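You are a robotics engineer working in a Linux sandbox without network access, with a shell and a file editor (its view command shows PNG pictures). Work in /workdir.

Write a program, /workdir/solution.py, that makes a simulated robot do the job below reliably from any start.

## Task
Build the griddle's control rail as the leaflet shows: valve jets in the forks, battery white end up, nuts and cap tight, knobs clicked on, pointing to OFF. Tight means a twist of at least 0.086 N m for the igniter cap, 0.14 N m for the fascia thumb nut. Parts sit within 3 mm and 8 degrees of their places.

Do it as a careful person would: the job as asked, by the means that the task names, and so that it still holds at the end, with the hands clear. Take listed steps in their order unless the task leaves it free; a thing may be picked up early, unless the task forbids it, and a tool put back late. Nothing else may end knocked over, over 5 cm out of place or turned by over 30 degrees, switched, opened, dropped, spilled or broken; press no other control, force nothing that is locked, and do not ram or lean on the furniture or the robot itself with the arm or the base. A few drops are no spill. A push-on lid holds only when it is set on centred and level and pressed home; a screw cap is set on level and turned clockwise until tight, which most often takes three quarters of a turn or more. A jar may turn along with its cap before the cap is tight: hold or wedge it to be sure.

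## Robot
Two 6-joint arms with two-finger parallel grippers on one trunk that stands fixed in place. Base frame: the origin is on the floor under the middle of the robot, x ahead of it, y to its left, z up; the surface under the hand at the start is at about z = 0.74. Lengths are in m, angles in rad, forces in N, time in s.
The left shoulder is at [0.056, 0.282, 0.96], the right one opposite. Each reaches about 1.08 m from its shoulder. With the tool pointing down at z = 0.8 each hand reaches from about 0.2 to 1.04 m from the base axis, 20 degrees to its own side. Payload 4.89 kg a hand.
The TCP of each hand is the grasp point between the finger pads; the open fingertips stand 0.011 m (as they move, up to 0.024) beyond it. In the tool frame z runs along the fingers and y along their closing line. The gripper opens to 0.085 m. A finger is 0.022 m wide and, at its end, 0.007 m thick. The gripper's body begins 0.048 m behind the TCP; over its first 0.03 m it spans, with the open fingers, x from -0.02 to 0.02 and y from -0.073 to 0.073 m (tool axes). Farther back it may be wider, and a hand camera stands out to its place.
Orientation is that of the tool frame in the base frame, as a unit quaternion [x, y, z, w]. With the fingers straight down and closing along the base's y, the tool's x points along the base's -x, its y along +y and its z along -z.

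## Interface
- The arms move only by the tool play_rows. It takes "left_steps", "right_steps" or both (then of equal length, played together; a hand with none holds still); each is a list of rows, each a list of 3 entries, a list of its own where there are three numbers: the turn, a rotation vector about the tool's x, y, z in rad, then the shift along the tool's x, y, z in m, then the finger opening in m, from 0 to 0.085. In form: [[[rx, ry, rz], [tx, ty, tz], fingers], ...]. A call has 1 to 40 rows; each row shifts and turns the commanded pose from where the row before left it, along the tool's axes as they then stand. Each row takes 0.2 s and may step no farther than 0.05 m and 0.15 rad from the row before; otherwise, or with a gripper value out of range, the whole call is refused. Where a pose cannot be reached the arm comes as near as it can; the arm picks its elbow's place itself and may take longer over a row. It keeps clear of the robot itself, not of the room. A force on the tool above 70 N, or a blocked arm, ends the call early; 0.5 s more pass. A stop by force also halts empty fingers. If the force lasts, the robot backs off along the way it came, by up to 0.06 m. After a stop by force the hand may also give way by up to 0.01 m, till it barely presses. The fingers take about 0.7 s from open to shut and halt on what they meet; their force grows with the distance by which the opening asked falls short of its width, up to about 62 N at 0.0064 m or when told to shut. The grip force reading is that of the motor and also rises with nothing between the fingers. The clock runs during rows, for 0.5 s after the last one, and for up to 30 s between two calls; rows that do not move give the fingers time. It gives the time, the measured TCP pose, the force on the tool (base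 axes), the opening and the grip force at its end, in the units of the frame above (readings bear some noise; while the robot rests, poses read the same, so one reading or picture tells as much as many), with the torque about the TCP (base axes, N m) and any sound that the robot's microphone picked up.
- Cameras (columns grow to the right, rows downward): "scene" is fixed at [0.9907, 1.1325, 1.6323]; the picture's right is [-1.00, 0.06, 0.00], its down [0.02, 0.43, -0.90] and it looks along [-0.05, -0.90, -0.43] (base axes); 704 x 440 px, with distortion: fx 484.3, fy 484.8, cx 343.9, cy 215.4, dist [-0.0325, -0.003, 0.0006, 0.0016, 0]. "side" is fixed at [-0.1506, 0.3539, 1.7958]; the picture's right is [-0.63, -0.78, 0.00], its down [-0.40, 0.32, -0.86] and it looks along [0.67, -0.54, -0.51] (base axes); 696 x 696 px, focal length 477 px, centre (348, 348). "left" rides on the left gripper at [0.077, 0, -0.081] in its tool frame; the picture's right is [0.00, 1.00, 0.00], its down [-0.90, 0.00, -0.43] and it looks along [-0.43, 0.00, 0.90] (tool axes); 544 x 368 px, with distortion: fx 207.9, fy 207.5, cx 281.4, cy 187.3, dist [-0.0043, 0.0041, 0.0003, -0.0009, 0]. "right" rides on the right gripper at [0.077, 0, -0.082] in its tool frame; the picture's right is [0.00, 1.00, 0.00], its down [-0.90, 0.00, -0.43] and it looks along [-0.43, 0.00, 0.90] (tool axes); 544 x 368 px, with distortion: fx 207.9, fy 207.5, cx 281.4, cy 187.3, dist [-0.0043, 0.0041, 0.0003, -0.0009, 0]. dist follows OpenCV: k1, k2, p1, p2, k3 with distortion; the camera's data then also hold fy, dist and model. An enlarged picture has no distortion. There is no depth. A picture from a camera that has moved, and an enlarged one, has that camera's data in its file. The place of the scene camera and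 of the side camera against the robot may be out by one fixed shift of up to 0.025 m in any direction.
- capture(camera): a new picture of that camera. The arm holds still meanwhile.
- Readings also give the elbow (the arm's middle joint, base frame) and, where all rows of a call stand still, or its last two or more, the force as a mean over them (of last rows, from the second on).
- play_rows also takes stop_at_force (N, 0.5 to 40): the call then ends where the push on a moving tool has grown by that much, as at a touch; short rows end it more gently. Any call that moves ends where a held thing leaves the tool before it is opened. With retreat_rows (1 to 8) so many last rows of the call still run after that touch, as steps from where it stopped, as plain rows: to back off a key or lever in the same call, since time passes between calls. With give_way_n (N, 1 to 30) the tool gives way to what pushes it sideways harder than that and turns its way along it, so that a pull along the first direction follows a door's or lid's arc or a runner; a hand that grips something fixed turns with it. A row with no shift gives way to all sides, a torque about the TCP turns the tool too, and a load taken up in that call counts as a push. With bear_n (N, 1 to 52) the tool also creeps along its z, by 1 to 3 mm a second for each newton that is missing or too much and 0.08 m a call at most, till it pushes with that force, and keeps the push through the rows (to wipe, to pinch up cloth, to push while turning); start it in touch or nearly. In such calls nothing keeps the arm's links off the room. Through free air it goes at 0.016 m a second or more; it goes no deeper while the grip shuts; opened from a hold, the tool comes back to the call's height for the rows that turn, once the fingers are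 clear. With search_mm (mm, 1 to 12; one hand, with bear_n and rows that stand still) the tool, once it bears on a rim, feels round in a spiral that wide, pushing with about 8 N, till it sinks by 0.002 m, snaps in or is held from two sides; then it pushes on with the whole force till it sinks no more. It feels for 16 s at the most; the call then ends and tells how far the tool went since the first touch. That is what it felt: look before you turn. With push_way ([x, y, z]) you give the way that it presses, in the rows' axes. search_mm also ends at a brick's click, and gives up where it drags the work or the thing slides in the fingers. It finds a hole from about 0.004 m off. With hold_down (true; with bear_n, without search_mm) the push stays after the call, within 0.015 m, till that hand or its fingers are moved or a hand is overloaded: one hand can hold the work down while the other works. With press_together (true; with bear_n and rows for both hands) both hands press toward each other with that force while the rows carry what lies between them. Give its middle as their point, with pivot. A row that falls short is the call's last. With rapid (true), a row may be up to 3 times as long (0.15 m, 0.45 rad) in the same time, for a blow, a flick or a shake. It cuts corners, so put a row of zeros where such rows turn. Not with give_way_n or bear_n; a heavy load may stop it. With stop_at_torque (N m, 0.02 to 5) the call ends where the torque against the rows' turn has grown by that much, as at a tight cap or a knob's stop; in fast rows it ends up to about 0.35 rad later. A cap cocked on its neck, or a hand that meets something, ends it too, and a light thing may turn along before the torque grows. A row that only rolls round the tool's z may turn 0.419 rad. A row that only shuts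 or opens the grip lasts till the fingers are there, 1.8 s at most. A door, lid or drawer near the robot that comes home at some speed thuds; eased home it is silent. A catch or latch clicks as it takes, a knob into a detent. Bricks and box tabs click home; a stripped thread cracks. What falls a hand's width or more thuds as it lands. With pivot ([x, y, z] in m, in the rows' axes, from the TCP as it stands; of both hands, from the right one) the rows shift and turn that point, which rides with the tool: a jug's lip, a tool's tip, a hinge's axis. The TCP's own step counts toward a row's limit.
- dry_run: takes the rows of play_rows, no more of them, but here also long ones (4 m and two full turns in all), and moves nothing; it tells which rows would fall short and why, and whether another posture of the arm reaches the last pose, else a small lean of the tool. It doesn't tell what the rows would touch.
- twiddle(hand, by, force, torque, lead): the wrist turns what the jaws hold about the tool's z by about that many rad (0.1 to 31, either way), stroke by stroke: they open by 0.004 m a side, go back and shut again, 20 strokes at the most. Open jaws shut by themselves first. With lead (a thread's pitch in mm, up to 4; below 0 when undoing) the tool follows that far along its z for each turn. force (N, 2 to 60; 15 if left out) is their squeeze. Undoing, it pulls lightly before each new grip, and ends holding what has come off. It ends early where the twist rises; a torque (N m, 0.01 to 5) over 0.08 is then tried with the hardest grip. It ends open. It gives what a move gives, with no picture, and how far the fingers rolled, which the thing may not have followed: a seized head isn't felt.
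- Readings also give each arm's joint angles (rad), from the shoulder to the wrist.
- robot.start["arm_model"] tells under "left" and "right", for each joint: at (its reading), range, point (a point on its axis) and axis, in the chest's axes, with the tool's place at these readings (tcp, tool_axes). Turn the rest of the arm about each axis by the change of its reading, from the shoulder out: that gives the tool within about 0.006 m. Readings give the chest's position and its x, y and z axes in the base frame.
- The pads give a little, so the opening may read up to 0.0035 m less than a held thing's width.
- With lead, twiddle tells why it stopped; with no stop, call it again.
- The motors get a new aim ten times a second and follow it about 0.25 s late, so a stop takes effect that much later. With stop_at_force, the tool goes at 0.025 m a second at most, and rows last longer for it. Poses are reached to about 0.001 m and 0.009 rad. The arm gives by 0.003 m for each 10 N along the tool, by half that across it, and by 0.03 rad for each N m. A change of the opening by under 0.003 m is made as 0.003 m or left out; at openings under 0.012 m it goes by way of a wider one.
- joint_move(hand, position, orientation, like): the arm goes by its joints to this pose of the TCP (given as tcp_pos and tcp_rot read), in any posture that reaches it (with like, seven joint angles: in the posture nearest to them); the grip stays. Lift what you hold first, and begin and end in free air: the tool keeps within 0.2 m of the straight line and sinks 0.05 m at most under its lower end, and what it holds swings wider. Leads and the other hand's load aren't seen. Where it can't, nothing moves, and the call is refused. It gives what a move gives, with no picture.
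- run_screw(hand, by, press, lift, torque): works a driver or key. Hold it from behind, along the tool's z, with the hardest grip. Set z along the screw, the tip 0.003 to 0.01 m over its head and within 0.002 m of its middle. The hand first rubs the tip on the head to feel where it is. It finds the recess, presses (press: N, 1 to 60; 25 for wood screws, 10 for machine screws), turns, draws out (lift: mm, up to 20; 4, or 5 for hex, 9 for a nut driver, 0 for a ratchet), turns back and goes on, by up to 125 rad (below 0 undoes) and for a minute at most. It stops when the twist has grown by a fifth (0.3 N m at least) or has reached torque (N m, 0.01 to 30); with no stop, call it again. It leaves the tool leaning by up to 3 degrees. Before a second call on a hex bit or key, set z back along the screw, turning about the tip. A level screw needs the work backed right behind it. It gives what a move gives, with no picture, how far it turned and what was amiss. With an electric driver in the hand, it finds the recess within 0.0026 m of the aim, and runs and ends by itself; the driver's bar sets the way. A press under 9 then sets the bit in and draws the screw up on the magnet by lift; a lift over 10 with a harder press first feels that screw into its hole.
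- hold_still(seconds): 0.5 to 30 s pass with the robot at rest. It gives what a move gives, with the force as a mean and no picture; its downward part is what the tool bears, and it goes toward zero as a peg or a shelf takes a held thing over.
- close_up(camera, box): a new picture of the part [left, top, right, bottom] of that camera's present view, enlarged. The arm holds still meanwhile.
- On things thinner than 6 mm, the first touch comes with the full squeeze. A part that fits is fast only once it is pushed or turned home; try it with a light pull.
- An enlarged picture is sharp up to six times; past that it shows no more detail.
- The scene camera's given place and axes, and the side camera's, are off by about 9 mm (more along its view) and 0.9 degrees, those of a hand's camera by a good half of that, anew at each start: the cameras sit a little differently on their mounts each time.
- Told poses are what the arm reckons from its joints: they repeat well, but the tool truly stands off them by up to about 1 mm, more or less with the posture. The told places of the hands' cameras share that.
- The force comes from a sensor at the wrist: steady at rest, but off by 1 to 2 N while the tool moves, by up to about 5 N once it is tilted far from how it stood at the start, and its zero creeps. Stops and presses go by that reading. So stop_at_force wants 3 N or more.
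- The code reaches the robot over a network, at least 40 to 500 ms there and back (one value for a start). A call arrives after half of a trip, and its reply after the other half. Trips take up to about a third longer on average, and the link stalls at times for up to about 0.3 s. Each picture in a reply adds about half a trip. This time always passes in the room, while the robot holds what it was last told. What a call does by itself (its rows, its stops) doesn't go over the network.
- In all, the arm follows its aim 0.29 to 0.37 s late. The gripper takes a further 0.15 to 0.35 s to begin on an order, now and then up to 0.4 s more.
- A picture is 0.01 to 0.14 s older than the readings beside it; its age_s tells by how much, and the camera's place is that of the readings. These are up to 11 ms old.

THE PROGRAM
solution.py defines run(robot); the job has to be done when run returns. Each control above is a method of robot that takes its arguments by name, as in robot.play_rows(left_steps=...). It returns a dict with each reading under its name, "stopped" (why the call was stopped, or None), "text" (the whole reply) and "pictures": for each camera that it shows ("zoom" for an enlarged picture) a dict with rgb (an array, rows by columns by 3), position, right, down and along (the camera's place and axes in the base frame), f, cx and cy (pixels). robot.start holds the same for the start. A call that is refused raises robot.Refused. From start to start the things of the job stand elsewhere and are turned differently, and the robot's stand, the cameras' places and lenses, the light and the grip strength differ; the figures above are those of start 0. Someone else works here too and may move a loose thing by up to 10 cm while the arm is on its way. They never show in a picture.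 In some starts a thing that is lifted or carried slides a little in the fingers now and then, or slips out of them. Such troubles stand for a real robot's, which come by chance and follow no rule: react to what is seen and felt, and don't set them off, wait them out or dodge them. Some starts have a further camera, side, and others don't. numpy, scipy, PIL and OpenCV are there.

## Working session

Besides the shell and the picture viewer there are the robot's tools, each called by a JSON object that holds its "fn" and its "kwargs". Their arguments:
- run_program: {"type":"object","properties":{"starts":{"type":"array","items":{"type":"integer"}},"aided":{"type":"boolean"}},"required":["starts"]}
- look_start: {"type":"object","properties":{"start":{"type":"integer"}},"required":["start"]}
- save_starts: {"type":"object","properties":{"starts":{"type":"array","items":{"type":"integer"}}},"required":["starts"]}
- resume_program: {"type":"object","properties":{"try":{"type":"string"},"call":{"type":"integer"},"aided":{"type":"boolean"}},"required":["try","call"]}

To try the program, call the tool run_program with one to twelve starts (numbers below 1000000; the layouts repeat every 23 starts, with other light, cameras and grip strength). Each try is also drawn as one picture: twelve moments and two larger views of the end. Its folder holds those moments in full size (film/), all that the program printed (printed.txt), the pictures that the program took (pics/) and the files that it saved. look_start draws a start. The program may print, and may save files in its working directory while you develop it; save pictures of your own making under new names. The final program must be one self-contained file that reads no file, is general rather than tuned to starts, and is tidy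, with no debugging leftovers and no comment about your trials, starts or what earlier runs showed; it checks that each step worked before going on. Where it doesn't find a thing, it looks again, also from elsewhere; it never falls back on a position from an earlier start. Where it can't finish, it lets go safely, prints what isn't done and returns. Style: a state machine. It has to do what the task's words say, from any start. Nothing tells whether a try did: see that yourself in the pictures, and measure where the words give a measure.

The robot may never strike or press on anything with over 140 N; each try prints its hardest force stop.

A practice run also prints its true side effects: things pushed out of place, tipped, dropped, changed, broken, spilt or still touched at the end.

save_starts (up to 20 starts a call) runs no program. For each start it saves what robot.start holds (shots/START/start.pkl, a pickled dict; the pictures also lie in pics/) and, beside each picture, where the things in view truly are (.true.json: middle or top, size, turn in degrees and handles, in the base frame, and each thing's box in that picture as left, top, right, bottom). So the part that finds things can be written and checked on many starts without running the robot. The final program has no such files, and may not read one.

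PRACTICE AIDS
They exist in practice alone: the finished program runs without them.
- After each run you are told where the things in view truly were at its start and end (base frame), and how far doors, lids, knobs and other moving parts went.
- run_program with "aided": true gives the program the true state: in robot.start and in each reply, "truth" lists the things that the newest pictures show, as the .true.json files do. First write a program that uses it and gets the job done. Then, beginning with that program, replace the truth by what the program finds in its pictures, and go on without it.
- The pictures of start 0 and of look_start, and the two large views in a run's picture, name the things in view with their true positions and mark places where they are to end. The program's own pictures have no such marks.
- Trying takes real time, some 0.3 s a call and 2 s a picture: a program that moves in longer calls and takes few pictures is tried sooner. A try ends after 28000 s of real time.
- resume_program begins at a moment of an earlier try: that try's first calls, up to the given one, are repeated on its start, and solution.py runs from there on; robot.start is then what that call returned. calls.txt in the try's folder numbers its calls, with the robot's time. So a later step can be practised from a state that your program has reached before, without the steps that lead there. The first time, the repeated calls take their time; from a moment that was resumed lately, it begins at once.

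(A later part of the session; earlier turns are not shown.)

```bash
cd /workdir; cat dev/exp/devlog.py; grep -n -A14 "STATE haul" runs/039_start162/log.txt | cut -c1-260 | head -90
```

```text
# ---- dev only ----
import pickle, re, time as _time, os as _os
np.set_printoptions(precision=4, suppress=True, linewidth=200)
_log=open('log.txt','w',buffering=1); _n=[0]
def trace(*a): print(f'[{_n[0]}]',*[round(float(x),4) if isinstance(x,(float,np.floating)) else x for x in a],file=_log)
def tw(a,b): return np.r_[np.degrees(turn_between(a,b)),1000*(b[:3,3]-a[:3,3])].round(2)
def describe(p):
    if p is None: return 'none'
    return f"{p.kind.name} {np.round(carry(p.frame,(p.kind.shape.corners.min(0)+p.kind.shape.corners.max(0))/2)*1000,1)} yaw {np.degrees(np.arctan2(p.frame[1,0],p.frame[0,0])):.1f} tilt {np.degrees(p.tilt):.1f} s {p.score:.2f}"
class Logged:
    def __init__(s,r): s.r=r; s.start=r.start; s.Refused=r.Refused; s.truth=r.start.get('truth'); pickle.dump({**r.start,'pictures':{h:{**r.start['pictures'][h],'rgb':np.zeros(r.start['pictures'][h]['rgb'].shape[:2]+(0,))} for h in HANDS if h in r.start.get('pictures',{})}},open('start.pk','wb'))
    def __getattr__(s,name):
        f=getattr(s.r,name)
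        def g(**k):
            _n[0]+=1; r=f(**k)
            if 'truth' in r: s.truth=r['truth']
            h=k.get('hand') or k.get('camera') or ('left' if 'left_steps' in k else 'right')
            o={a:b for a,b in k.items() if not a.endswith('_steps') and a not in('hand','camera','push_way')}
            if name in('close_up','capture'): trace('   *',name,h,f"t={r.get('time')}"); return r
            loud=name!='play_rows' or o or r['stopped']
            txt=' | '.join(l for l in r['text'].splitlines() if l and not l.startswith(('left_','right_','time','chest','truth','left joints allow','right joints allow')))
            trace('   >' if loud else '   .',name if name!='play_rows' else len(k.get(h+'_steps',[])),h[0],o or '',np.round(np.array(r[h+'_tcp_pos'])*1000,1),'F',np.round(r[h+'_ft_force'],1),'M',np.round(r[h+'_moment'],2),'w',r[h+'_opening'],re.sub(r'head pan, tilt: \[[^]]*\]|; the commanded pose[^|]*','',txt)[:500])
            return r
        return g
def save_state(crew,name='state.pk',**more):
    b=crew.bench
    pickle.dump(dict(board=b.board,rail=b.rail,span=b.table_span,loose=[(p.kind.name,p.frame) for p in b.loose],fitted=[(p.kind.name,p.frame) for p in b.fitted],
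        cams=[(a.camera.mount,a.camera.correction,a.camera.gains,a.camera.focal,a.camera.middle,a.camera.size) for a in crew.arms],kin=[a.kinematics.__dict__ for a in crew.arms],call=_n[0],**more),open(name,'wb'))
    trace('SAVED',name)
def load_state(robot,path):
    s=pickle.load(open(path,'rb')); crew=Crew.__new__(Crew); crew.arms=[]; crew.surveys=1
    rep=robot.hold_still(seconds=0.5)
    for h,c,k in zip(HANDS,s['cams'],s['kin']):
        a=Arm.__new__(Arm); a.robot,a.hand,a.reply=robot,h,rep; a.kinematics=Kinematics.__new__(Kinematics); a.kinematics.__dict__=k
        a.aim,a.doubt,a.opening,a.side,a.held=a.tool,1.0,min(a.width,WIDE_OPEN),(1 if h=='left' else -1),None; a.heard=''; a.off_centre=0.0
        a.camera=Camera.__new__(Camera); a.camera.mount,a.camera.correction,a.camera.gains,a.camera.focal,a.camera.middle,a.camera.size=c; crew.arms.append(a)
    b=crew.bench=Bench.__new__(Bench); b.board,b.rail,b.table_span=s.get('board',s['rail']),s['rail'],s['span']
    b.shunned=[]; b.loose=[Part(KINDS[n],f) for n,f in s['loose']]; b.fitted=[Part(KINDS[n],f) for n,f in s['fitted']]
    _n[0]=s['call']+1
    return crew,s
def snap(name,view,items):
    im=view.rgb.copy()
    for k,(shape,frame) in enumerate(items):
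        e=Edges.of(shape,frame,view,items[:k]+items[k+1:]).seek(0.7*MM)
        for p,s in zip(e.pixels,e.support()): cv2.circle(im,tuple(np.round(p*16).astype(int)),14,(0,255,0) if s>0.5 else (255,0,255),-1,cv2.LINE_AA,4)
    cv2.imwrite(f'{name}_{_n[0]}.jpg',im[...,::-1])
def truth_of(robot,*names):
    trace('truth',[(t['name'],t['centre'],t.get('yaw'),t.get('tilt'),t.get('foot_top_z')) for t in robot.truth or [] if any(n in t['name'] for n in names)])
def hh(arm,seat): return round(1000*height_over(arm,seat),2), (1000*((arm.tool@arm.held.frame)[:2,3]-seat[:2,3])).round(2), np.degrees(turn_between(seat,arm.tool@arm.held.frame)).round(2)

def keep(name,view,**k):
    c=view.camera
    pickle.dump(dict(png=cv2.imencode('.png',view.rgb)[1],told=view.told,focal=view.focal,middle=view.middle,opening=view.opening,cam=(c.mount,c.correction,c.gains,c.focal,c.middle,c.size),**k),open(f'{name}_{_n[0]}.pk','wb'))
356:[204] STATE haul
357-[205]    . 17 r  [ 478.5 -598.3 1050.9] F [0.3 0.3 0.4] M [-0.07  0.05  0.  ] w 0.0308 
358-[206]    . 15 l  [972.5 214.4 827.7] F [-0.1 -0.1  0.8] M [0.02 0.03 0.  ] w 0.0 
359-[207]    * close_up left t=None
360-[208]    . 15 r  [ 969.5 -249.2  828.8] F [-0.1 -0.2  0.7] M [-0.01 -0.02  0.  ] w 0.0 
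361-[209]    * close_up right t=None
362-[209] refound fascia [974.1 -14.5 757.9] yaw -0.0 tilt 0.0 s 0.77 [-0.5347  0.1294  0.3228]
363-[210]    . 2 l  [971.6 215.1 819. ] F [-0.1 -0.6  1.4] M [0.1  0.03 0.05] w 0.0 
364-[211]    > 8 l {'stop_at_force': 6} [971.5 215.2 780.7] F [ 0.3 -0.5  0.7] M [0.05 0.07 0.02] w 0.0 
365-[212]    . 2 l  [971.6 215.2 778.8] F [-0.2 -0.3  1. ] M [0.05 0.04 0.04] w 0.0 
366-[213]    . 2 r  [ 969.2 -248.9  819.6] F [-0.1  0.1  0.9] M [-0.06  0.01 -0.01] w 0.0 
367-[214]    > 8 r {'stop_at_force': 6} [ 969.5 -248.1  781.2] F [0.1 0.1 0.8] M [-0.04  0.03  0.  ] w 0.0 
368-[215]    . 2 r  [ 969.7 -248.2  779.4] F [-0.3  0.   0.5] M [-0.02 -0.03  0.01] w 0.0 
369-[216]    . 2 l  [971.6 211.2 779.3] F [-0.2  5.7  1.7] M [ 0.07  0.07 -0.01] w 0.0 
370-[217]    > 6 l {'bear_n': 18, 'press_together': True} [972.4 210.5 779.5] F [-1.  18.   1.8] M [ 0.24  0.09 -0.06] w 0.0 
```

```bash
cd /workdir; for f in runs/03[3789]_*/log.txt; do if grep -q "span" $f; then echo == $f; awk '/STATE haul/{h=1} h&&/span|refound|SETBACK|MOVE/{print} /STATE line_up/{h=0}' $f | cut -c1-200 | head -12; fi; done
```

```text
== runs/033_start101/log.txt
[317] refound fascia [ 975.4 -115.2  758.1] yaw -0.1 tilt 0.0 s 0.81 [-0.6119 -0.1628 -0.2427]
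[325] span -5.0857
[326] span -5.4644
[328] MOVE fascia [ 942.8 -134.4  758.3] yaw -0.9 tilt 0.0 s 0.88 ('right', True, 0.004) [ 0.8431 -0.1143  0.8189]
[336] refound fascia [ 943.8 -134.1  757.9] yaw -0.9 tilt 0.0 s 0.82 [ 1.0844  0.325  -0.3489]
== runs/033_start103/log.txt
[222] refound fascia [946.7 -21.8 758.9] yaw -174.4 tilt 0.3 s 0.59 [-1.1337  0.5949  0.1175]
[230] span -3.2699
[231] span -3.3042
[233] MOVE fascia [912.2 -46.4 758.4] yaw -179.8 tilt 0.0 s 0.78 ('right', True, 0.004) [ 0.7955 -0.0648  0.819 ]
[241] refound fascia [913.4 -45.  758.5] yaw 179.8 tilt 0.0 s 0.84 [1.1873 1.3795 0.1174]
== runs/033_start104/log.txt
[255] refound fascia [925.5  34.6 758.7] yaw -0.2 tilt 0.0 s 0.80 [-0.4808 -0.3092  0.5172]
[263] span 0.8177
[264] span 0.7166
[266] MOVE fascia [903.   34.  758.2] yaw -0.1 tilt 0.0 s 0.82 ('left', True, 0.004) [0.7956 0.0356 0.8188]
[276] refound fascia [903.6  32.9 759.4] yaw 0.0 tilt 0.0 s 0.84 [ 0.6353 -1.1036  1.1236]
== runs/033_start105/log.txt
[217] refound fascia [992.2  31.9 758.3] yaw -176.3 tilt 0.7 s 0.77 [-0.4625  0.5865  0.4006]
[225] span 2.8021
[226] span 3.0005
[228] MOVE fascia [942.5 204.  757.6] yaw -180.0 tilt 0.0 s 0.86 ('left', True, 0.004) [ 0.8462 -0.0142  0.8182]
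[237] refound fascia [942.6 202.9 758.2] yaw 179.4 tilt 0.0 s 0.68 [ 0.0974 -1.1212  0.5718]
== runs/033_start106/log.txt
[192] refound fascia [929.   14.2 757.4] yaw 173.6 tilt 0.5 s 0.86 [-0.3768 -0.277   0.5826]
[200] span 7.102
[201] span 1.5761
[203] MOVE fascia [902.2  15.7 757.6] yaw -180.0 tilt 0.0 s 0.88 ('left', True, 0.004) [0.7953 0.0368 0.8182]
[213] refound fascia [902.4  19.9 757.9] yaw -179.6 tilt 0.0 s 0.78 [0.1564 4.1979 0.2862]
== runs/033_start108/log.txt
[235] refound fascia [ 923.  -186.3  756.9] yaw -7.7 tilt 0.5 s 0.43 [0.1567 0.6121 0.2989]
[235] SETBACK the fascia is not where it was
[254] MOVE fascia [ 923.3 -187.1  756.8] yaw -7.6 tilt 1.3 s 0.79 False [ 0.922  -0.1855  0.7521]
[259] refound fascia [ 923.3 -186.2  757.1] yaw -7.7 tilt 0.6 s 0.49 [-0.0422  0.9117  0.3071]
[267] span 3.6124
[268] span 3.3309
[270] MOVE fascia [ 922.  -185.5  757.5] yaw -0.1 tilt 0.0 s 0.79 ('right', True, 0.004) [ 0.795  -0.065   0.8181]
[278] refound fascia [ 921.7 -183.8  757.1] yaw 0.3 tilt 0.0 s 0.72 [-0.3343  1.7678 -0.4293]
== runs/033_start110/log.txt
[240] refound fascia [ 974.5 -114.5  757.4] yaw -0.2 tilt 0.0 s 0.81 [ 0.0344 -0.4682  0.2045]
[248] span -5.8201
[249] span -7.2148
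[251] MOVE fascia [ 941.9 -133.9  757.2] yaw -0.1 tilt 0.0 s 0.86 ('right', True, 0.004) [ 0.8447 -0.1141  0.8178]
[259] refound fascia [ 940.4 -134.3  757.1] yaw -0.9 tilt 0.0 s 0.00 [-1.4777 -0.4617 -0.1233]
[259] SETBACK the fascia is not where it was
[277] MOVE fascia [ 935.  -181.2  757.2] yaw -2.4 tilt 0.0 s 0.90 False [ 0.9319 -0.1538  0.7518]
[282] refound fascia [ 935.1 -181.9  757.3] yaw -2.5 tilt 0.0 s 0.85 [ 0.104  -0.7809  0.116 ]
[290] span -4.8255
[291] span -5.5449
[293] MOVE fascia [ 931.9 -153.8  757.2] yaw -0.0 tilt 0.0 s 0.90 ('right', True, 0.004) [ 0.8449 -0.1142  0.8178]
[301] refound fascia [ 932.1 -153.5  756.7] yaw -0.0 tilt 0.0 s 0.84 [ 0.2699  0.3808 -0.459 ]
== runs/033_start111/log.txt
[248] refound fascia [1009.4 -245.2  751.5] yaw -0.4 tilt 12.0 s 0.82 [-0.7783  0.0962 -0.2339]
[256] span -8.0228
[257] span -8.3944
[259] MOVE fascia [ 941.  -145.1  757.8] yaw 0.0 tilt 0.0 s 0.91 ('right', True, 0.004) [ 0.8441 -0.1661  0.8184]
[266] refound fascia [ 942.8 -145.5  757. ] yaw -0.4 tilt 0.0 s 0.82 [ 1.7745 -0.3796 -0.8313]
== runs/033_start113/log.txt
[266] refound fascia [ 975.4 -115.8  758. ] yaw -0.0 tilt 0.0 s 0.84 [-0.5527 -0.1748  0.1969]
[274] span -4.9884
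[275] span -5.7878
[277] MOVE fascia [ 943.  -134.2  757.8] yaw -0.0 tilt 0.0 s 0.85 ('right', True, 0.004) [ 0.8459 -0.1153  0.8184]
[285] refound fascia [ 944.3 -134.2  757.5] yaw -0.1 tilt 0.0 s 0.65 [ 1.2635  0.0392 -0.2957]
== runs/033_start114/log.txt
[224] refound fascia [974.4 -12.9 758.2] yaw 0.1 tilt 0.0 s 0.73 [-1.3995  1.2656  0.4904]
[232] span 4.2998
[233] span 4.3245
[234] span 4.4127
[236] MOVE fascia [952.2 185.8 757.7] yaw -0.1 tilt 0.0 s 0.83 ('left', True, 0.004) [ 0.8445 -0.0143  0.8183]
[245] refound fascia [951.4 187.9 757.7] yaw -0.5 tilt 0.0 s 0.79 [-0.868   2.163  -0.0577]
== runs/037_start116/log.txt
[272] refound fascia [973.8 -15.2 757.7] yaw -0.1 tilt 0.0 s 0.84 [-0.4053  0.6716  0.4822]
[280] span 4.1068
[281] span 4.0699
[282] span 4.168
[284] MOVE fascia [950.8 183.7 757.2] yaw -0.0 tilt 0.0 s 0.84 ('left', True, 0.004) [ 0.8437 -0.0159  0.8178]
[294] refound fascia [949.9 180.3 758.1] yaw -0.9 tilt 0.0 s 0.91 [-0.8156 -3.4611  0.8312]
== runs/037_start118/log.txt
[278] refound fascia [925.5 -16.  757.9] yaw 0.1 tilt 0.0 s 0.88 [-0.349  -0.4815  0.0785]
[286] span 6.7155
[287] span 6.5168
[289] MOVE fascia [902.8 -17.1 757.8] yaw 0.1 tilt 0.0 s 0.87 ('right', True, 0.004) [ 0.7958 -0.0153  0.8184]
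[297] refound fascia [903.8 -17.4 757.8] yaw 0.0 tilt 0.0 s 0.91 [ 1.0361 -0.2955 -0.0418]
== runs/037_start119/log.txt
[247] refound fascia [961.2 -76.5 752.8] yaw -177.9 tilt 11.6 s 0.81 [-0.1389  0.3464  0.4271]
[255] span -4.1357
[256] span -4.7124
[258] MOVE fascia [932.2 -95.2 758.5] yaw 180.0 tilt 0.0 s 0.84 ('right', True, 0.004) [ 0.7948 -0.1158  0.8191]
[267] refound fascia [931.9 -96.  758.5] yaw 180.0 tilt 0.0 s 0.92 [-0.3507 -0.8778  0.0263]
== runs/037_start121/log.txt
[208] refound fascia [ 959.2 -140.1  751.4] yaw -179.8 tilt 12.1 s 0.86 [-0.2119  0.3023  0.1331]
[216] span -5.1285
[217] span -5.5274
[219] MOVE fascia [ 930.1 -136.   757.4] yaw 180.0 tilt 0.0 s 0.91 ('right', True, 0.004) [ 0.7937 -0.1159  0.818 ]
[227] refound fascia [ 930.5 -137.4  757.4] yaw 179.9 tilt 0.0 s 0.92 [ 0.3666 -1.3728 -0.0164]
== runs/037_start130/log.txt
[332] refound fascia [975.5 -64.3 757.6] yaw -0.1 tilt 0.0 s 0.80 [-0.535  -0.0723  0.4443]
[340] span -3.0234
[341] span -3.3877
[342] span -3.0165
[344] MOVE fascia [942.8 135.4 757.1] yaw -0.1 tilt 0.0 s 0.83 ('left', True, 0.004) [ 0.846  -0.0639  0.8177]
[353] refound fascia [941.2 137.  757.6] yaw -0.5 tilt 0.0 s 0.88 [-1.5957  1.6132  0.5118]
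== runs/037_start134/log.txt
[226] refound fascia [1010.  -244.8  751.3] yaw -0.5 tilt 12.1 s 0.90 [-0.9126 -0.1584  0.1284]
[234] span -7.7256
[235] span -8.0767
[237] MOVE fascia [ 942.1 -145.1  757.3] yaw 0.1 tilt 0.0 s 0.88 ('right', True, 0.004) [ 0.8449 -0.1655  0.8179]
[244] refound fascia [ 943.6 -145.2  757.5] yaw -0.0 tilt 0.0 s 0.90 [ 1.5    -0.1225  0.199 ]
== runs/037_start135/log.txt
[324] refound fascia [971.4   9.2 757.7] yaw -175.7 tilt 0.0 s 0.82 [-0.7638 -0.8785 -0.0343]
[332] span -5.6105
[333] span -7.2024
[335] MOVE fascia [971.5  82.4 757.8] yaw -180.0 tilt 0.0 s 0.87 False [0.9415 0.2024 0.7524]
[341] refound fascia [972.5  79.3 758.1] yaw -179.9 tilt 0.0 s 0.84 [ 0.9991 -3.087   0.3186]
[349] span -5.214
[350] span -7.008
[352] MOVE fascia [941.5 202.4 757.8] yaw -180.0 tilt 0.0 s 0.87 ('left', True, 0.004) [ 0.8441 -0.0161  0.8184]
[361] refound fascia [940.1 202.8 758.6] yaw 179.8 tilt 0.0 s 0.92 [-1.4214  0.3537  0.8355]
== runs/038_start137/log.txt
[229] refound fascia [975.1 -14.3 758.7] yaw -0.1 tilt 0.0 s 0.85 [-1.0049  0.1207  0.2762]
[237] span -2.091
[238] span -2.1895
[239] span -2.2016
[241] MOVE fascia [952.8 184.7 758.4] yaw -0.0 tilt 0.0 s 0.90 ('left', True, 0.004) [ 0.846  -0.0147  0.819 ]
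[251] refound fascia [954.4 184.2 758.4] yaw -0.1 tilt 0.0 s 0.87 [ 1.5921 -0.5736 -0.0418]
== runs/038_start141/log.txt
[228] refound fascia [925.7 -16.3 758.6] yaw -0.1 tilt 0.0 s 0.89 [-0.0093 -0.6127  0.3739]
[236] span -4.9843
[237] span -5.0816
[239] MOVE fascia [903.  -15.3 758.2] yaw -0.0 tilt 0.0 s 0.88 ('right', True, 0.004) [ 0.7962 -0.0159  0.8188]
[247] refound fascia [903.3 -16.2 757.9] yaw -0.2 tilt 0.0 s 0.92 [ 0.2395 -0.8667 -0.3154]
== runs/038_start150/log.txt
[196] refound fascia [924.   33.6 757.5] yaw -0.3 tilt 0.0 s 0.85 [-0.4502 -0.4027 -0.1387]
[204] span 7.0156
[205] span 6.9152
[207] MOVE fascia [911.4  52.7 757.7] yaw -0.0 tilt 0.0 s 0.85 ('left', True, 0.004) [0.7941 0.0343 0.8183]
[217] refound fascia [912.1  52.8 758.2] yaw 0.2 tilt 0.0 s 0.90 [0.7125 0.1444 0.5582]
== runs/038_start152/log.txt
[211] refound fascia [930.1  12.6 759. ] yaw 173.7 tilt 0.6 s 0.86 [-0.3426  0.1957  0.6415]
[219] span 7.51
[220] span 7.0667
[222] MOVE fascia [903.5  32.9 758.5] yaw -180.0 tilt 0.0 s 0.85 ('left', True, 0.004) [0.7963 0.0343 0.8191]
[231] refound fascia [903.6  32.1 758.7] yaw -179.7 tilt 0.0 s 0.85 [ 0.1167 -0.7537  0.1347]
== runs/038_start160/log.txt
[222] refound fascia [974.3 -14.9 758.1] yaw -0.0 tilt 0.0 s 0.83 [-0.6174 -0.5007  0.3217]
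[230] span -3.0967
[231] span -3.3667
[232] span -3.1916
[234] MOVE fascia [951.5 184.8 757.8] yaw 0.0 tilt 0.0 s 0.82 ('left', True, 0.004) [ 0.8445 -0.0143  0.8184]
[243] refound fascia [951.7 186.9 757.9] yaw -0.1 tilt 0.0 s 0.86 [0.2729 2.0843 0.165 ]
== runs/039_start162/log.txt
[209] refound fascia [974.1 -14.5 757.9] yaw -0.0 tilt 0.0 s 0.77 [-0.5347  0.1294  0.3228]
[217] span 2.8013
[218] span 2.7834
[219] span 2.8333
[221] MOVE fascia [951.5 183.9 757.6] yaw -0.1 tilt 0.0 s 0.85 ('left', True, 0.004) [ 0.8436 -0.0142  0.8182]
[230] refound fascia [952.4 183.9 757.9] yaw -0.2 tilt 0.0 s 0.85 [ 0.9709 -0.0181  0.3136]
== runs/039_start164/log.txt
[309] refound fascia [924.8 -16.5 758. ] yaw -0.4 tilt 0.0 s 0.76 [-0.4519 -0.49    0.0144]
[317] span 6.8291
[318] span 6.4215
[320] MOVE fascia [902.6 -16.9 758. ] yaw -0.2 tilt 0.0 s 0.82 ('right', True, 0.004) [ 0.7949 -0.0157  0.8186]
[329] refound fascia [903.3 -18.  757.3] yaw 0.0 tilt 0.0 s 0.89 [ 0.6965 -1.0922 -0.627 ]
== runs/039_start165/log.txt
[225] refound fascia [960.3 -75.3 752.1] yaw -178.0 tilt 12.2 s 0.89 [ 0.0566 -0.0855  0.8358]
[233] span -5.4013
[234] span -5.5057
[236] MOVE fascia [931.4 -92.4 757.4] yaw 180.0 tilt 0.0 s 0.92 ('right', True, 0.004) [ 0.7942 -0.1143  0.818 ]
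[244] refound fascia [931.1 -91.3 757.2] yaw 179.9 tilt 0.0 s 0.94 [-0.2765  1.1775 -0.1344]
== runs/039_start167/log.txt
[208] refound fascia [ 959.3 -140.3  752.5] yaw -179.8 tilt 12.2 s 0.83 [-0.2631  0.0227  0.3985]
[216] span -5.4301
[217] span -5.8282
[219] MOVE fascia [ 931.1 -135.8  758.3] yaw -180.0 tilt 0.0 s 0.90 ('right', True, 0.004) [ 0.7943 -0.1163  0.8189]
[227] refound fascia [ 930.7 -137.   757.9] yaw -180.0 tilt 0.0 s 0.91 [-0.4141 -1.2267 -0.3996]
== runs/039_start175/log.txt
[194] refound fascia [929.2  11.8 757.9] yaw 173.8 tilt 0.7 s 0.89 [-0.5657 -0.2288  0.4319]
[202] span 6.6477
[203] span 6.5873
[205] MOVE fascia [902.8  12.9 758. ] yaw -180.0 tilt 0.0 s 0.89 ('left', True, 0.004) [0.7949 0.0341 0.8186]
[214] refound fascia [903.1  13.  758.4] yaw -180.0 tilt 0.0 s 0.85 [0.2721 0.0389 0.4725]
[219] SETBACK the fascia slipped from the fingers
[233] MOVE fascia [905.3  11.8 758. ] yaw 180.0 tilt 0.0 s 0.88 ('left', True, 0.004) [0.7957 0.0341 0.8186]
[242] refound fascia [904.2  12.7 758.3] yaw -180.0 tilt 0.0 s 0.86 [-1.0227  0.8888  0.3205]
== runs/039_start180/log.txt
[225] refound fascia [1010.9 -244.8  752.8] yaw -0.4 tilt 11.8 s 0.84 [-1.6746  0.0325  0.2277]
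[233] span -7.2186
[234] span -7.4663
[236] MOVE fascia [ 942.5 -144.9  758.7] yaw 0.1 tilt 0.0 s 0.82 ('right', True, 0.004) [ 0.8457 -0.1656  0.8193]
[243] refound fascia [ 944.9 -145.7  759. ] yaw -0.1 tilt 0.0 s 0.86 [ 2.4479 -0.8327  0.3026]
== runs/039_start183/log.txt
[248] refound fascia [976.4 -18.  758.4] yaw -0.3 tilt 0.0 s 0.64 [ 0.6179 -1.7655  0.246 ]
[256] span 2.8191
[257] span 3.0568
[258] span 2.9238
[260] MOVE fascia [952.2 183.2 758.2] yaw 0.0 tilt 0.0 s 0.84 ('left', True, 0.004) [ 0.8456 -0.0164  0.8188]
[270] refound fascia [949.7 181.4 758.6] yaw 0.0 tilt 0.0 s 0.77 [-2.5233 -1.7555  0.4018]
```

```bash
cd /workdir; sed -n '/^\[235\]/,/^\[260\]/p' runs/033_start110/log.txt | cut -c1-330; echo; sed -n '/^\[314\]/,/^\[329\]/p' runs/033_start101/log.txt | cut -c1-330; ls runs/043_start202 runs/043_start202/film
```

```text
[235]    * close_up right t=None
[235] truth [('gas valve', [0.861, -0.035, 0.823], -90.0, 0, [0.792, 0.854]), ('gas valve', [0.86, -0.195, 0.823], -90.0, 0, [0.792, 0.854]), ('gas valve', [0.86, -0.26, 0.823], -90.0, 0, [0.792, 0.854]), ('gas valve', [0.86, 0.03, 0.823], -90.0, 0, [0.792, 0.854]), ('gas rail', [0.845, -0.102, 0.798], -90.0, 0, [0.752, 0.844])]
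[235] after 0.8 [-0.06 -0.18 -0.33 -0.04 -0.22  0.46]
[235] STATE tick_off
[235] DONE valve
[235] SAVED state5.pk
[235] STATE choose
[235] MOVE fascia [ 974.5 -114.   757.2] yaw -0.1 tilt 0.0 s 0.86 False [ 0.9419 -0.1339  0.7518]
[235] STATE haul
[236]    . 18 r  [ 480.6 -600.2 1049.9] F [0.2 0.2 0.2] M [-0.02  0.04 -0.01] w 0.0308 
[237]    . 23 l  [970.5 116.4 830.8] F [ 0.1 -0.2 -0.4] M [ 0.02 -0.02  0.  ] w 0.0 
[238]    * close_up left t=None
[239]    . 14 r  [ 974.6 -344.6  827.9] F [-0.2 -0.2  0. ] M [ 0.03 -0.02 -0.01] w 0.0 
[240]    * close_up right t=None
[240] refound fascia [ 974.5 -114.5  757.4] yaw -0.2 tilt 0.0 s 0.81 [ 0.0344 -0.4682  0.2045]
[241]    . 2 l  [971.  116.  820.4] F [0.4 0.  0.2] M [0.   0.05 0.  ] w 0.0 
[242]    > 8 l {'stop_at_force': 6} [971.7 115.9 782.4] F [0.3 0.1 0.2] M [-0.01  0.03  0.01] w 0.0 
[243]    . 2 l  [971.4 116.1 780. ] F [ 0.1 -0.1  0. ] M [ 0.02 -0.01  0.01] w 0.0 
[244]    . 2 r  [ 973.7 -345.4  817.8] F [ 0.1 -0.1  0.3] M [0.01 0.01 0.02] w 0.0 
[245]    > 8 r {'stop_at_force': 6} [ 973.7 -346.2  780.3] F [-0.4 -0.5  0.5] M [ 0.05 -0.07 -0.01] w 0.0 
[246]    . 2 r  [ 973.5 -346.2  778.1] F [-0.2 -0.2  0.5] M [ 0.01 -0.03 -0.01] w 0.0 
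[247]    . 2 l  [971.4 109.7 780.9] F [0.9 1.3 0.6] M [-0.01  0.05 -0.01] w 0.0 
[248]    > 6 l {'bear_n': 18, 'press_together': True} [971.8 106.6 781.7] F [-1.3 18.9  3.9] M [ 0.29  0.15 -0.02] w 0.0 
[248] span -5.8201
[249]    > 12 l {'bear_n': 18, 'press_together': True} [938.9  86.9 781.7] F [-1.1 19.4  4.2] M [0.4  0.27 0.  ] w 0.0 
[249] span -7.2148
[250]    . 4 l  [937.7  89.6 780.9] F [ 0.7 -1.2  2.7] M [-0.01  0.08  0.01] w 0.0 
[251]    . 3 l  [938.   90.6 839.3] F [ 0.3 -0.2 -0.7] M [ 0.02  0.01 -0.02] w 0.0 
[251] STATE choose
[251] MOVE fascia [ 941.9 -133.9  757.2] yaw -0.1 tilt 0.0 s 0.86 ('right', True, 0.004) [ 0.8447 -0.1141  0.8178]
[251] STATE pick
[252]    . 15 r  [ 480.3 -600.1 1051.2] F [ 0.4  0.2 -0.3] M [-0.02  0.07 -0.01] w 0.0 
[253]    . 24 l  [850.2   4.8 927.8] F [ 0.4  0.7 -0.5] M [-0.1   0.07  0.  ] w 0.0851 
[254]    * close_up left t=None
[255]    . 18 l  [ 478.4  598.6 1051.8] F [ 0.6  0.3 -0.4] M [-0.03  0.07  0.  ] w 0.0851 
[256]    . 13 r  [ 849.1 -234.1  929.5] F [-0.3 -0.9  0.3] M [ 0.1  -0.06  0.  ] w 0.0851 
[257]    * close_up right t=None
[257] track 0.75 [ 0.    0.   -0.21  0.49  0.14 -0.09]
[258]    . 12 r  [ 942.4 -149.7  839.1] F [-0.3 -0.2  0.3] M [ 0.02 -0.06 -0.01] w 0.0692 
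[259]    * close_up right t=None
[259] refound fascia [ 940.4 -134.3  757.1] yaw -0.9 tilt 0.0 s 0.00 [-1.4777 -0.4617 -0.1233]
[259] SETBACK the fascia is not where it was
[259] STATE recover
[260]    > hold_still r {'seconds': 0.5} [ 942.4 -149.9  839.1] F [-0.5 -0.4  0.4] M [ 0.03 -0.08 -0.01] w 0.0692 

[314]    . 23 l  [970.1 114.3 829.5] F [-0.6  0.5  0. ] M [-0.07 -0.06 -0.01] w 0.0 
[315]    * close_up left t=None
[316]    . 14 r  [ 974.3 -346.3  829.5] F [ 0.3  0.1 -0.9] M [-0.01 -0.01  0.01] w 0.0 
[317]    * close_up right t=None
[317] refound fascia [ 975.4 -115.2  758.1] yaw -0.1 tilt 0.0 s 0.81 [-0.6119 -0.1628 -0.2427]
[318]    . 2 l  [970.  114.6 820. ] F [-1.   0.3  0.5] M [-0.04 -0.1   0.01] w 0.0 
[319]    > 8 l {'stop_at_force': 6} [970.2 114.8 781.9] F [-1.2  0.7  0.6] M [-0.08 -0.13  0.01] w 0.0 
[320]    . 2 l  [970.1 114.7 780.1] F [-1.1  0.4  0.9] M [-0.05 -0.11  0.01] w 0.0 
[321]    . 2 r  [ 973.6 -347.6  820.8] F [ 0.1 -0.1 -1.4] M [ 0.03 -0.03  0.  ] w 0.0 
[322]    > 8 r {'stop_at_force': 6} [ 973.2 -347.5  782.1] F [ 0.2  0.1 -0.9] M [-0.01  0.    0.02] w 0.0 
[323]    . 2 r  [ 972.7 -346.4  780. ] F [ 0.1  0.  -0.8] M [ 0.   -0.02  0.03] w 0.0 
[324]    . 2 l  [970.5 109.6 781.4] F [-1.1  2.8  2.8] M [-0.06 -0.06 -0.01] w 0.0 
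[325]    > 6 l {'bear_n': 18, 'press_together': True} [971.1 106.4 782.4] F [-3.8 18.8  4.6] M [ 0.25 -0.08 -0.02] w 0.0 
[325] span -5.0857
[326]    > 12 l {'bear_n': 18, 'press_together': True} [942.1  87.1 782.3] F [-3.2 18.7  5.9] M [0.29 0.01 0.01] w 0.0 
[326] span -5.4644
[327]    . 4 l  [940.9  90.1 781.8] F [-1.  -1.   3.6] M [-0.01 -0.07  0.02] w 0.0 
[328]    . 3 l  [941.9  90.2 840.6] F [-0.6  0.3  0.3] M [-0.03 -0.07  0.  ] w 0.0 
[328] STATE choose
[328] MOVE fascia [ 942.8 -134.4  758.3] yaw -0.9 tilt 0.0 s 0.88 ('right', True, 0.004) [ 0.8431 -0.1143  0.8189]
[328] STATE pick
[329]    . 15 r  [ 480.1 -599.9 1049.9] F [ 0.7  0.2 -0.5] M [-0.05  0.12 -0.01] w 0.0 
runs/043_start202:
calls.txt
film
film.png
pics
printed.txt
solution.py

runs/043_start202/film:
00_0s.png
01_26s.png
02_64s.png
03_113s.png
04_144s.png
05_179s.png
06_212s.png
07_267s.png
08_333s.png
09_412s.png
10_512s.png
11_570s.png
```

```bash
cd /workdir; sed -n '/^\[275\]/,/^\[289\]/p' runs/037_start118/log.txt | cut -c1-230; echo; sed -n '/^\[193\]/,/^\[207\]/p' runs/038_start150/log.txt | cut -c1-230;  echo; sed -n '/^\[223\]/,/^\[237\]/p' runs/037_start134/log.txt | cut -c1-230; cat dev/exp/deck.py | head -30; cat dev/exp/deck_cfg.txt
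```

```text
[275]    . 25 l  [925.2 214.4 828.3] F [-0.4  0.4  0.6] M [-0.02 -0.06  0.  ] w 0.0 
[276]    * close_up left t=None
[277]    . 14 r  [ 926.6 -245.6  829.5] F [-0.9 -0.1  0.4] M [ 0.   -0.13 -0.01] w 0.0 
[278]    * close_up right t=None
[278] refound fascia [925.5 -16.  757.9] yaw 0.1 tilt 0.0 s 0.88 [-0.349  -0.4815  0.0785]
[279]    . 2 l  [925.3 214.2 817.8] F [-0.2 -0.1  1. ] M [ 0.04 -0.03  0.01] w 0.0 
[280]    > 8 l {'stop_at_force': 6} [925.5 214.4 780.1] F [0.  0.7 0.4] M [-0.09 -0.01  0.  ] w 0.0 
[281]    . 2 l  [924.9 213.6 778.3] F [-0.1  0.4  0.6] M [-0.04 -0.01  0.01] w 0.0 
[282]    . 2 r  [ 926.3 -246.4  818.8] F [-0.4  0.   0.4] M [ 0.01 -0.06  0.  ] w 0.0 
[283]    > 8 r {'stop_at_force': 6} [ 926.3 -246.   780.5] F [-0.3  0.5  0.3] M [-0.07 -0.06  0.01] w 0.0 
[284]    . 2 r  [ 926.3 -245.9  778.7] F [-0.5  0.6  0.5] M [-0.09 -0.08  0.  ] w 0.0 
[285]    . 2 l  [925.4 211.2 778.7] F [-0.2  6.9  1.4] M [ 0.12  0.03 -0.03] w 0.0 
[286]    > 6 l {'bear_n': 18, 'press_together': True} [925.9 211.  778.8] F [-2.2 17.9  2.5] M [ 0.26  0.09 -0.13] w 0.0 
[286] span 6.7155
[287]    > 9 l {'bear_n': 18, 'press_together': True} [902.8 209.8 779.1] F [-2.8 18.7  2.8] M [ 0.28  0.03 -0.15] w 0.0 
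[287] span 6.5168
[288]    . 4 l  [902.9 214.5 777.9] F [0.  0.1 0.6] M [ 0.01  0.   -0.01] w 0.0 
[289]    . 3 l  [902.3 215.  837.3] F [-0.2  0.8  0.1] M [-0.09 -0.03 -0.01] w 0.0 

[193]    . 5 l  [924.6 264.5 828. ] F [0.  0.6 0.3] M [-0.09 -0.02  0.  ] w 0.0 
[194]    * close_up left t=None
[195]    . 15 r  [ 924.6 -195.3  828.4] F [-0.1  0.2 -0.1] M [-0.02 -0.02  0.  ] w 0.0 
[196]    * close_up right t=None
[196] refound fascia [924.   33.6 757.5] yaw -0.3 tilt 0.0 s 0.85 [-0.4502 -0.4027 -0.1387]
[197]    . 2 l  [925.1 263.1 818.3] F [-0.3  0.4  0.6] M [-0.05 -0.06  0.02] w 0.0 
[198]    > 8 l {'stop_at_force': 6} [925.1 263.2 780.5] F [-0.3  0.4  0.3] M [-0.04 -0.05  0.02] w 0.0 
[199]    . 2 l  [925.1 263.2 778.3] F [-0.1  0.1  0.5] M [-0.01 -0.02  0.  ] w 0.0 
[200]    . 2 r  [ 923.2 -196.4  818.2] F [-0.7 -0.3  0.3] M [ 0.05 -0.11 -0.01] w 0.0 
[201]    > 8 r {'stop_at_force': 6} [ 923.2 -196.5  780.2] F [ 0.   0.5 -0.4] M [-0.05 -0.02 -0.01] w 0.0 
[202]    . 2 r  [ 923.  -196.5  778.3] F [-0.6 -0.1 -0.2] M [ 0.03 -0.08  0.  ] w 0.0 
[203]    . 2 l  [925.1 261.2 779.2] F [-0.8  7.3  1.9] M [ 0.15 -0.05  0.04] w 0.0 
[204]    > 6 l {'bear_n': 18, 'press_together': True} [925.1 261.  779.3] F [-0.3 18.7  2.3] M [ 0.26 -0.04 -0.01] w 0.0 
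[204] span 7.0156
[205]    > 9 l {'bear_n': 18, 'press_together': True} [912.6 280.2 779.7] F [ 0.  18.4  1.7] M [ 0.32  0.09 -0.08] w 0.0 
[205] span 6.9152
[206]    . 4 l  [911.6 284.7 778.1] F [ 0.5 -0.1  0.2] M [0.02 0.05 0.  ] w 0.0 
[207]    . 3 l  [911.6 284.6 837.5] F [ 0.1  0.7 -0.6] M [-0.1   0.01  0.01] w 0.0 

[223]    . 23 l  [997.2 -12.8 828.4] F [0.4 0.3 0. ] M [-0.06  0.06 -0.09] w 0.0 
[224]    * close_up left t=None
[225]    . 14 r  [1002.6 -475.2  829.7] F [-0.2  0.2  0.1] M [ 0.   -0.02 -0.02] w 0.0 
[226]    * close_up right t=None
[226] refound fascia [1010.  -244.8  751.3] yaw -0.5 tilt 12.1 s 0.90 [-0.9126 -0.1584  0.1284]
[227]    . 2 l  [997.2 -12.5 819.4] F [ 0.  -0.2  0. ] M [ 0.02  0.02 -0.05] w 0.0 
[228]    > 8 l {'stop_at_force': 6} [996.9 -12.8 780.4] F [ 0.5 -0.1 -0.6] M [-0.01  0.04 -0.04] w 0.0 
[229]    . 2 l  [996.6 -12.7 779.3] F [ 0.6  0.  -0.3] M [-0.02  0.06 -0.06] w 0.0 
[230]    . 2 r  [1000.8 -475.7  819.8] F [-0.4 -0.4 -0.1] M [ 0.07 -0.05  0.  ] w 0.0 
[231]    > 8 r {'stop_at_force': 6} [1001.1 -475.3  781.2] F [0.3 0.1 0.7] M [-0.01  0.05  0.  ] w 0.0 
[232]    . 2 r  [1001.  -475.3  778.8] F [-0.3  0.2  0.3] M [-0.01 -0.04 -0.02] w 0.0 
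[233]    . 2 l  [996.5 -18.5 779. ] F [ 0.  -0.1 -0.1] M [-0.01  0.03 -0.04] w 0.0 
[234]    > 6 l {'bear_n': 18, 'press_together': True} [999.2 -22.6 779.4] F [-0.1 17.7  1.1] M [0.41 0.06 0.02] w 0.0 
[234] span -7.7256
[235]    > 31 l {'bear_n': 18, 'press_together': True} [929.4  77.  791.6] F [-1.1 17.7  3.4] M [ 0.4  -0.01  0.02] w 0.0 
[235] span -8.0767
[236]    . 4 l  [928.1  81.2 789. ] F [ 0.4 -0.3 -0.4] M [ 0.01  0.03 -0.03] w 0.0 
[237]    . 3 l  [928.5  81.  848.5] F [ 0.4  0.5 -0.8] M [-0.08  0.01 -0.1 ] w 0.0 
def resumed(robot, path):
    robot = Logged(robot)
    crew, s = load_state(robot, path)
    job = Job.__new__(Job); real = Crew
    globals()['Crew'] = lambda r: crew
    job.__init__(robot); globals()['Crew'] = real
    return job
DROPS = {}; _turn=[0]
_present = present
def present(crew, move):
    name = move.part.kind.name
    _turn[0]+=1
    if DROPS.get(name) and _turn[0]%2:
        x, y, h, tilt = DROPS[name].pop(0)
        arm, bench = move.arm, crew.bench
        tool = move.target @ inverse(arm.held.frame)
        tool = tool @ pose(turn(Y, tilt))
        frame = tool @ arm.held.frame
        goal = carry(bench.rail, (x, y, 0))
        c = carry(frame, arm.held.kind.shape.centre)
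        tool = shifted(tool, np.r_[goal[:2] - c[:2], bench.deck[1] + h - arm.held.kind.shape.lowest(frame)])
        crew.travel(arm, shifted(tool, 0.05 * Z))
        arm.go(tool, step=0.01)
        trace('INJECT drop', name)
        arm.set_fingers(arm.width + 0.008)
        arm.go(shifted(arm.aim, 0.06 * Z))
        arm.set_fingers(0)
    return _present(crew, move)
def run(robot):
    exec(open('/workdir/dev/exp/deck_cfg.txt').read(), globals())
STATE='/workdir/runs/039_start161/state6.pk'; UNTIL=8; FIRST=True
```

```bash
cd /workdir; cat dev/src/20_shapes.py | sed -n 1,183p; cat dev/_c.py; cat runs/041_start193/printed.txt
```

```text
# --------------------------------------------------------------------------
# Shapes: unions of convex solids, with points along their edges and on their faces
# --------------------------------------------------------------------------

def sphere_points(count):
    index = np.arange(count) + 0.5
    height, angle = 1 - 2 * index / count, np.pi * (1 + 5 ** 0.5) * index
    radius = np.sqrt(1 - height ** 2)
    return np.column_stack([radius * np.cos(angle), radius * np.sin(angle), height])


def ball(centre, radius):
    return centre + radius * sphere_points(60)


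def circle_points(count):
    angle = 2 * np.pi * (np.arange(count) + 0.5) / count
    return np.column_stack([np.cos(angle), np.sin(angle), np.zeros(count)])


def along_line(a, b, spacing):
    count = max(1, int(round(np.linalg.norm(b - a) / spacing)))
    return a + np.outer((np.arange(count) + 0.5) / count, b - a)


@dataclass
class Solid:
    corners: np.ndarray
    material: str
    outlined: bool = True
    bevelled: bool = False  # a box whose bevels are too narrow to count as faces


@dataclass
class Mark:
    """Lines on a surface: the rim of a bore or the border of a colour."""
    points: np.ndarray
    tangents: np.ndarray
    normals: np.ndarray


def lathe(material, *profile, at=(0, 0, 0), axis=Z, sides=24, outlined=True):
    """A round solid from (height, radius) pairs."""
    corners = np.vstack([radius * circle_points(sides) + height * Z for height, radius in profile])
    return Solid((corners @ swing(Z, axis).T + at) * MM, material, outlined)


def block(material, x, y, z, bevel=0.0, outlined=True):
    """A box from its three (low, high) spans."""
    middle, half = np.mean([x, y, z], axis=1), np.ptp([x, y, z], axis=1) / 2
    signs = np.array(list(itertools.product((-1, 1), repeat=3)))
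    halves = [half - bevel * (1 - axis) for axis in np.eye(3)] if bevel else [half]
    return Solid(np.vstack([middle + signs * h for h in halves]) * MM, material, outlined, bevel > 0)


def rim(radius, at, facing=Z):
    """A circle on a level face."""
    outward = circle_points(max(16, int(3 * radius)))
    return Mark((radius * outward + at) * MM, np.cross(Z, outward), np.tile(facing, (len(outward), 1)))


def stroke(a, b):
    """A straight line on a level face."""
    a, b = np.array(a, float), np.array(b, float)
    points = along_line(a, b, 1.5)
    return Mark(points * MM, np.tile(unit(b - a), (len(points), 1)), np.tile(Z, (len(points), 1)))


class Shape:
    SHRINK = 0.15 * MM

    def __init__(self, *pieces, spacing=1.5, most_per_edge=1000, hollow=None):
        self.solids = [p for p in pieces if isinstance(p, Solid)]
        planes, edges, faces = [], [], []
        for solid in self.solids:
            hull = ConvexHull(solid.corners)
            planes.append(np.unique(hull.equations.round(7), axis=0))
            faces += self._face_samples(solid, hull, spacing * MM)
            if solid.outlined:
                edges += self._edge_samples(hull, spacing * MM, most_per_edge)
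        edges += [np.hstack([m.points, m.tangents, m.normals, m.normals, np.ones((len(m.points), 1))])
                  for m in pieces if isinstance(m, Mark)]
        self.planes = np.vstack(planes)
        self.firsts = np.cumsum([0] + [len(p) for p in planes[:-1]])
        self.corners = np.vstack([s.corners for s in self.solids])
        edges = np.vstack(edges + [np.empty((0, 13))])
        edges = edges[~(self.contains(edges[:, :3]) | (hollow.contains(edges[:, :3]) if hollow else False))]
        self.edge_points, self.tangents, self.sides_a, self.sides_b = np.split(edges[:, :12], 4, axis=1)
        self.creased = edges[:, 12] > 0
        faces = np.vstack(faces)
        faces = faces[~self.contains(faces[:, :3] + 0.3 * MM * faces[:, 3:6])]
        self.face_points, self.face_normals, self.face_materials = faces[:, :3], faces[:, 3:6], faces[:, 6].astype(int)
        self.centre = self.face_points.mean(axis=0)
        self.radius = np.linalg.norm(self.corners - self.centre, axis=1).max()
        self._aspects = {}

    @staticmethod
    def _edge_samples(hull, spacing, most):
        samples = []
        for face, neighbours in enumerate(hull.neighbors):
            for corner, other in enumerate(neighbours):
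                side_a, side_b = hull.equations[face, :3], hull.equations[other, :3]
                if other > face and side_a @ side_b < 0.99999:
                    a, b = hull.points[np.delete(hull.simplices[face], corner)]
                    points = along_line(a, b, max(spacing, np.linalg.norm(b - a) / most))
                    rest = np.concatenate([unit(b - a), side_a, side_b, [side_a @ side_b < 0.85]])
                    if np.linalg.norm(b - a) > 0.45 * spacing:
                        samples.append(np.hstack([points, np.tile(rest, (len(points), 1))]))
        return samples

    @staticmethod
    def _face_samples(solid, hull, spacing):
        triangles = hull.points[hull.simplices]
        areas = np.linalg.norm(np.cross(triangles[:, 1] - triangles[:, 0], triangles[:, 2] - triangles[:, 0]), axis=1)
        if solid.bevelled:
            areas *= np.abs(hull.equations[:, :3]).max(axis=1) > 0.99
        count = int(areas.sum() / 2 / spacing ** 2) + 1
        index = np.arange(count)
        chosen = np.searchsorted(np.cumsum(areas) / areas.sum(), (index + 0.5) / count)
        root, share = np.sqrt(index * 0.7548777 % 1), index * 0.5698403 % 1
        weights = np.column_stack([1 - root, root * (1 - share), root * share])
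        points = np.einsum("nk,nkd->nd", weights, triangles[chosen])
        return [np.column_stack([points, hull.equations[chosen, :3], np.full(count, MATERIALS.index(solid.material))])]

    def depths(self, points):
        """How far each point lies outside the nearest solid, by its planes; below zero inside."""
        heights = points @ self.planes[:, :3].T + self.planes[:, 3]
        return np.maximum.reduceat(heights, self.firsts, axis=1).min(axis=1) if len(points) else np.empty(0)

    def contains(self, points):
        return self.depths(points) < -self.SHRINK

    def hides(self, points, eye):
        """Whether the line from each point to the eye passes through the shape."""
        hidden = np.zeros(len(points), bool)
        rays = eye - points
        nearest = np.clip(np.sum((self.centre - points) * rays, axis=1) / np.sum(rays ** 2, axis=1), 0, 1)
        near = np.linalg.norm(points + nearest[:, None] * rays - self.centre, axis=1) < self.radius
        if near.any():
            start = (points[near] @ self.planes[:, :3].T + self.planes[:, 3] + self.SHRINK).astype(np.float32)
            rate = (rays[near] @ self.planes[:, :3].T).astype(np.float32)
            rate[np.abs(rate) < 1e-9] = 1e-9
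            crossing = -start / rate
            enter = np.maximum.reduceat(np.where(rate < 0, crossing, 0), self.firsts, axis=1)
            leave = np.minimum.reduceat(np.where(rate > 0, crossing, 1), self.firsts, axis=1)
            hidden[near] = (np.maximum(enter, 0) < np.minimum(leave, 1)).any(axis=1)
        return hidden

    def seen_edges(self, eye):
        """The edge samples that an eye, given in the shape's frame, sees, and which of them are outline."""
        rays = eye - self.edge_points
        front_a, front_b = np.sum(rays * self.sides_a, axis=1) > 0, np.sum(rays * self.sides_b, axis=1) > 0
        outline = front_a != front_b
        index = np.flatnonzero(outline | (self.creased & front_a))
        index = index[~self.hides(self.edge_points[index], eye)]
        return index, outline[index]

    def seen_faces(self, eye, most=400):
        """Face samples that an eye sees, as dense as they would lie in its picture."""
        rays = eye - self.face_points
        facing = np.sum(rays * self.face_normals, axis=1) / np.linalg.norm(rays, axis=1)
        index = np.flatnonzero(facing > 0.15 + 0.85 * (np.arange(len(rays)) * 0.618034 % 1))
        index = index[::len(index) // most + 1]
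        return index[~self.hides(self.face_points[index], eye)]

    def aspect(self, eye):
        """A thinned-out set of the edge and face samples seen from about that direction."""
        key = tuple(np.round(unit(eye - self.centre) * 7).astype(int))
        if key not in self._aspects:
            eye = self.centre + 0.19 * unit(np.array(key, float))
            edges, outline = self.seen_edges(eye)
            edges = np.concatenate([edges, edges[outline]])
            self._aspects[key] = edges[::len(edges) // 110 + 1], self.seen_faces(eye, 90)
        return self._aspects[key]

    def surround(self, frame, margin):
        """Points that enclose the shape at a pose, with a margin."""
        return np.vstack([carry(frame, self.corners) + margin * way for way in (X, Y, Z, -X, -Y, -Z)])

    def lowest(self, frame):
        return float(carry(frame, self.corners)[:, 2].min())
from lib import *
import glob,os,sys,types
old={}
for f in sorted(glob.glob('/workdir/dev/src_039/*.py')): exec(compile(open(f).read(),f,'exec'),old)
old['trace']=lambda *a:None
def plans(ns,run):
    d=pickle.load(open(f'/workdir/runs/{run}/state1.pk','rb')); st=pickle.load(open(f'/workdir/runs/{run}/start.pk','rb'))
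    class R: start=st
    crew=ns['Crew'](R); b=crew.bench=ns['Bench'].__new__(ns['Bench']); b.board,b.rail,b.table_span=d['board'],d['rail'],d['span']; b.shunned=[]
    K=ns['KINDS']; b.loose=[ns['Part'](K[n],f) for n,f in d['loose']]; b.fitted=[ns['Part'](K[n],f) for n,f in d['fitted']]
    out=[]; t=time.time()
    for _ in range(30):
        kinds=[k for k in K.values() if b.open_seats(k)]
        if not kinds: break
        try: m=ns['plan_step'](crew,kinds[0])
        except Exception as e: out.append('FAIL '+str(e)); break
        if isinstance(m,ns['Haul']): m.part.frame=m.target; out.append('haul'); continue
        b.loose.remove(m.part)
        if m.final: b.fitted.append(ns['Part'](m.part.kind,m.target)); out.append(m.part.kind.name[0]+('' if m.margin>0.003 else f'({m.margin*1000:.1f})'))
        else: b.loose.append(ns['Part'](m.part.kind,ns['righted'](m.part.kind.shape,m.target))); out.append(f"[{m.part.kind.name} {m.margin*1000:.1f} {np.degrees(ns['lean_of'](m.part.frame@m.grip.tool)):.0f}° {m.target[0,3]:.3f},{m.target[1,3]:.3f}]")
    return ' '.join(out)+f' {time.time()-t:.0f}s'
seen=set()
for p in sorted(glob.glob('/workdir/runs/0[23]*/state1.pk'),reverse=True):
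    run=p.split('/')[-2]; n=int(run.split('start')[1])%23
    if n in seen or not os.path.exists(f'/workdir/runs/{run}/start.pk'): continue
    seen.add(n); print(n,run); print('  old',plans(old,run)); print('  new',plans(globals(),run),flush=True)
pick: the fascia is not where it was
pick: the fingers did not close well on the nut
The control rail is built.
```

{"fn": "save_starts", "kwargs": {"starts": [202]}}

```text
shots/202: start.pkl, pics/000_scene.true.json, pics/000_right.true.json, pics/000_left.true.json, pics/000_side.true.json
```

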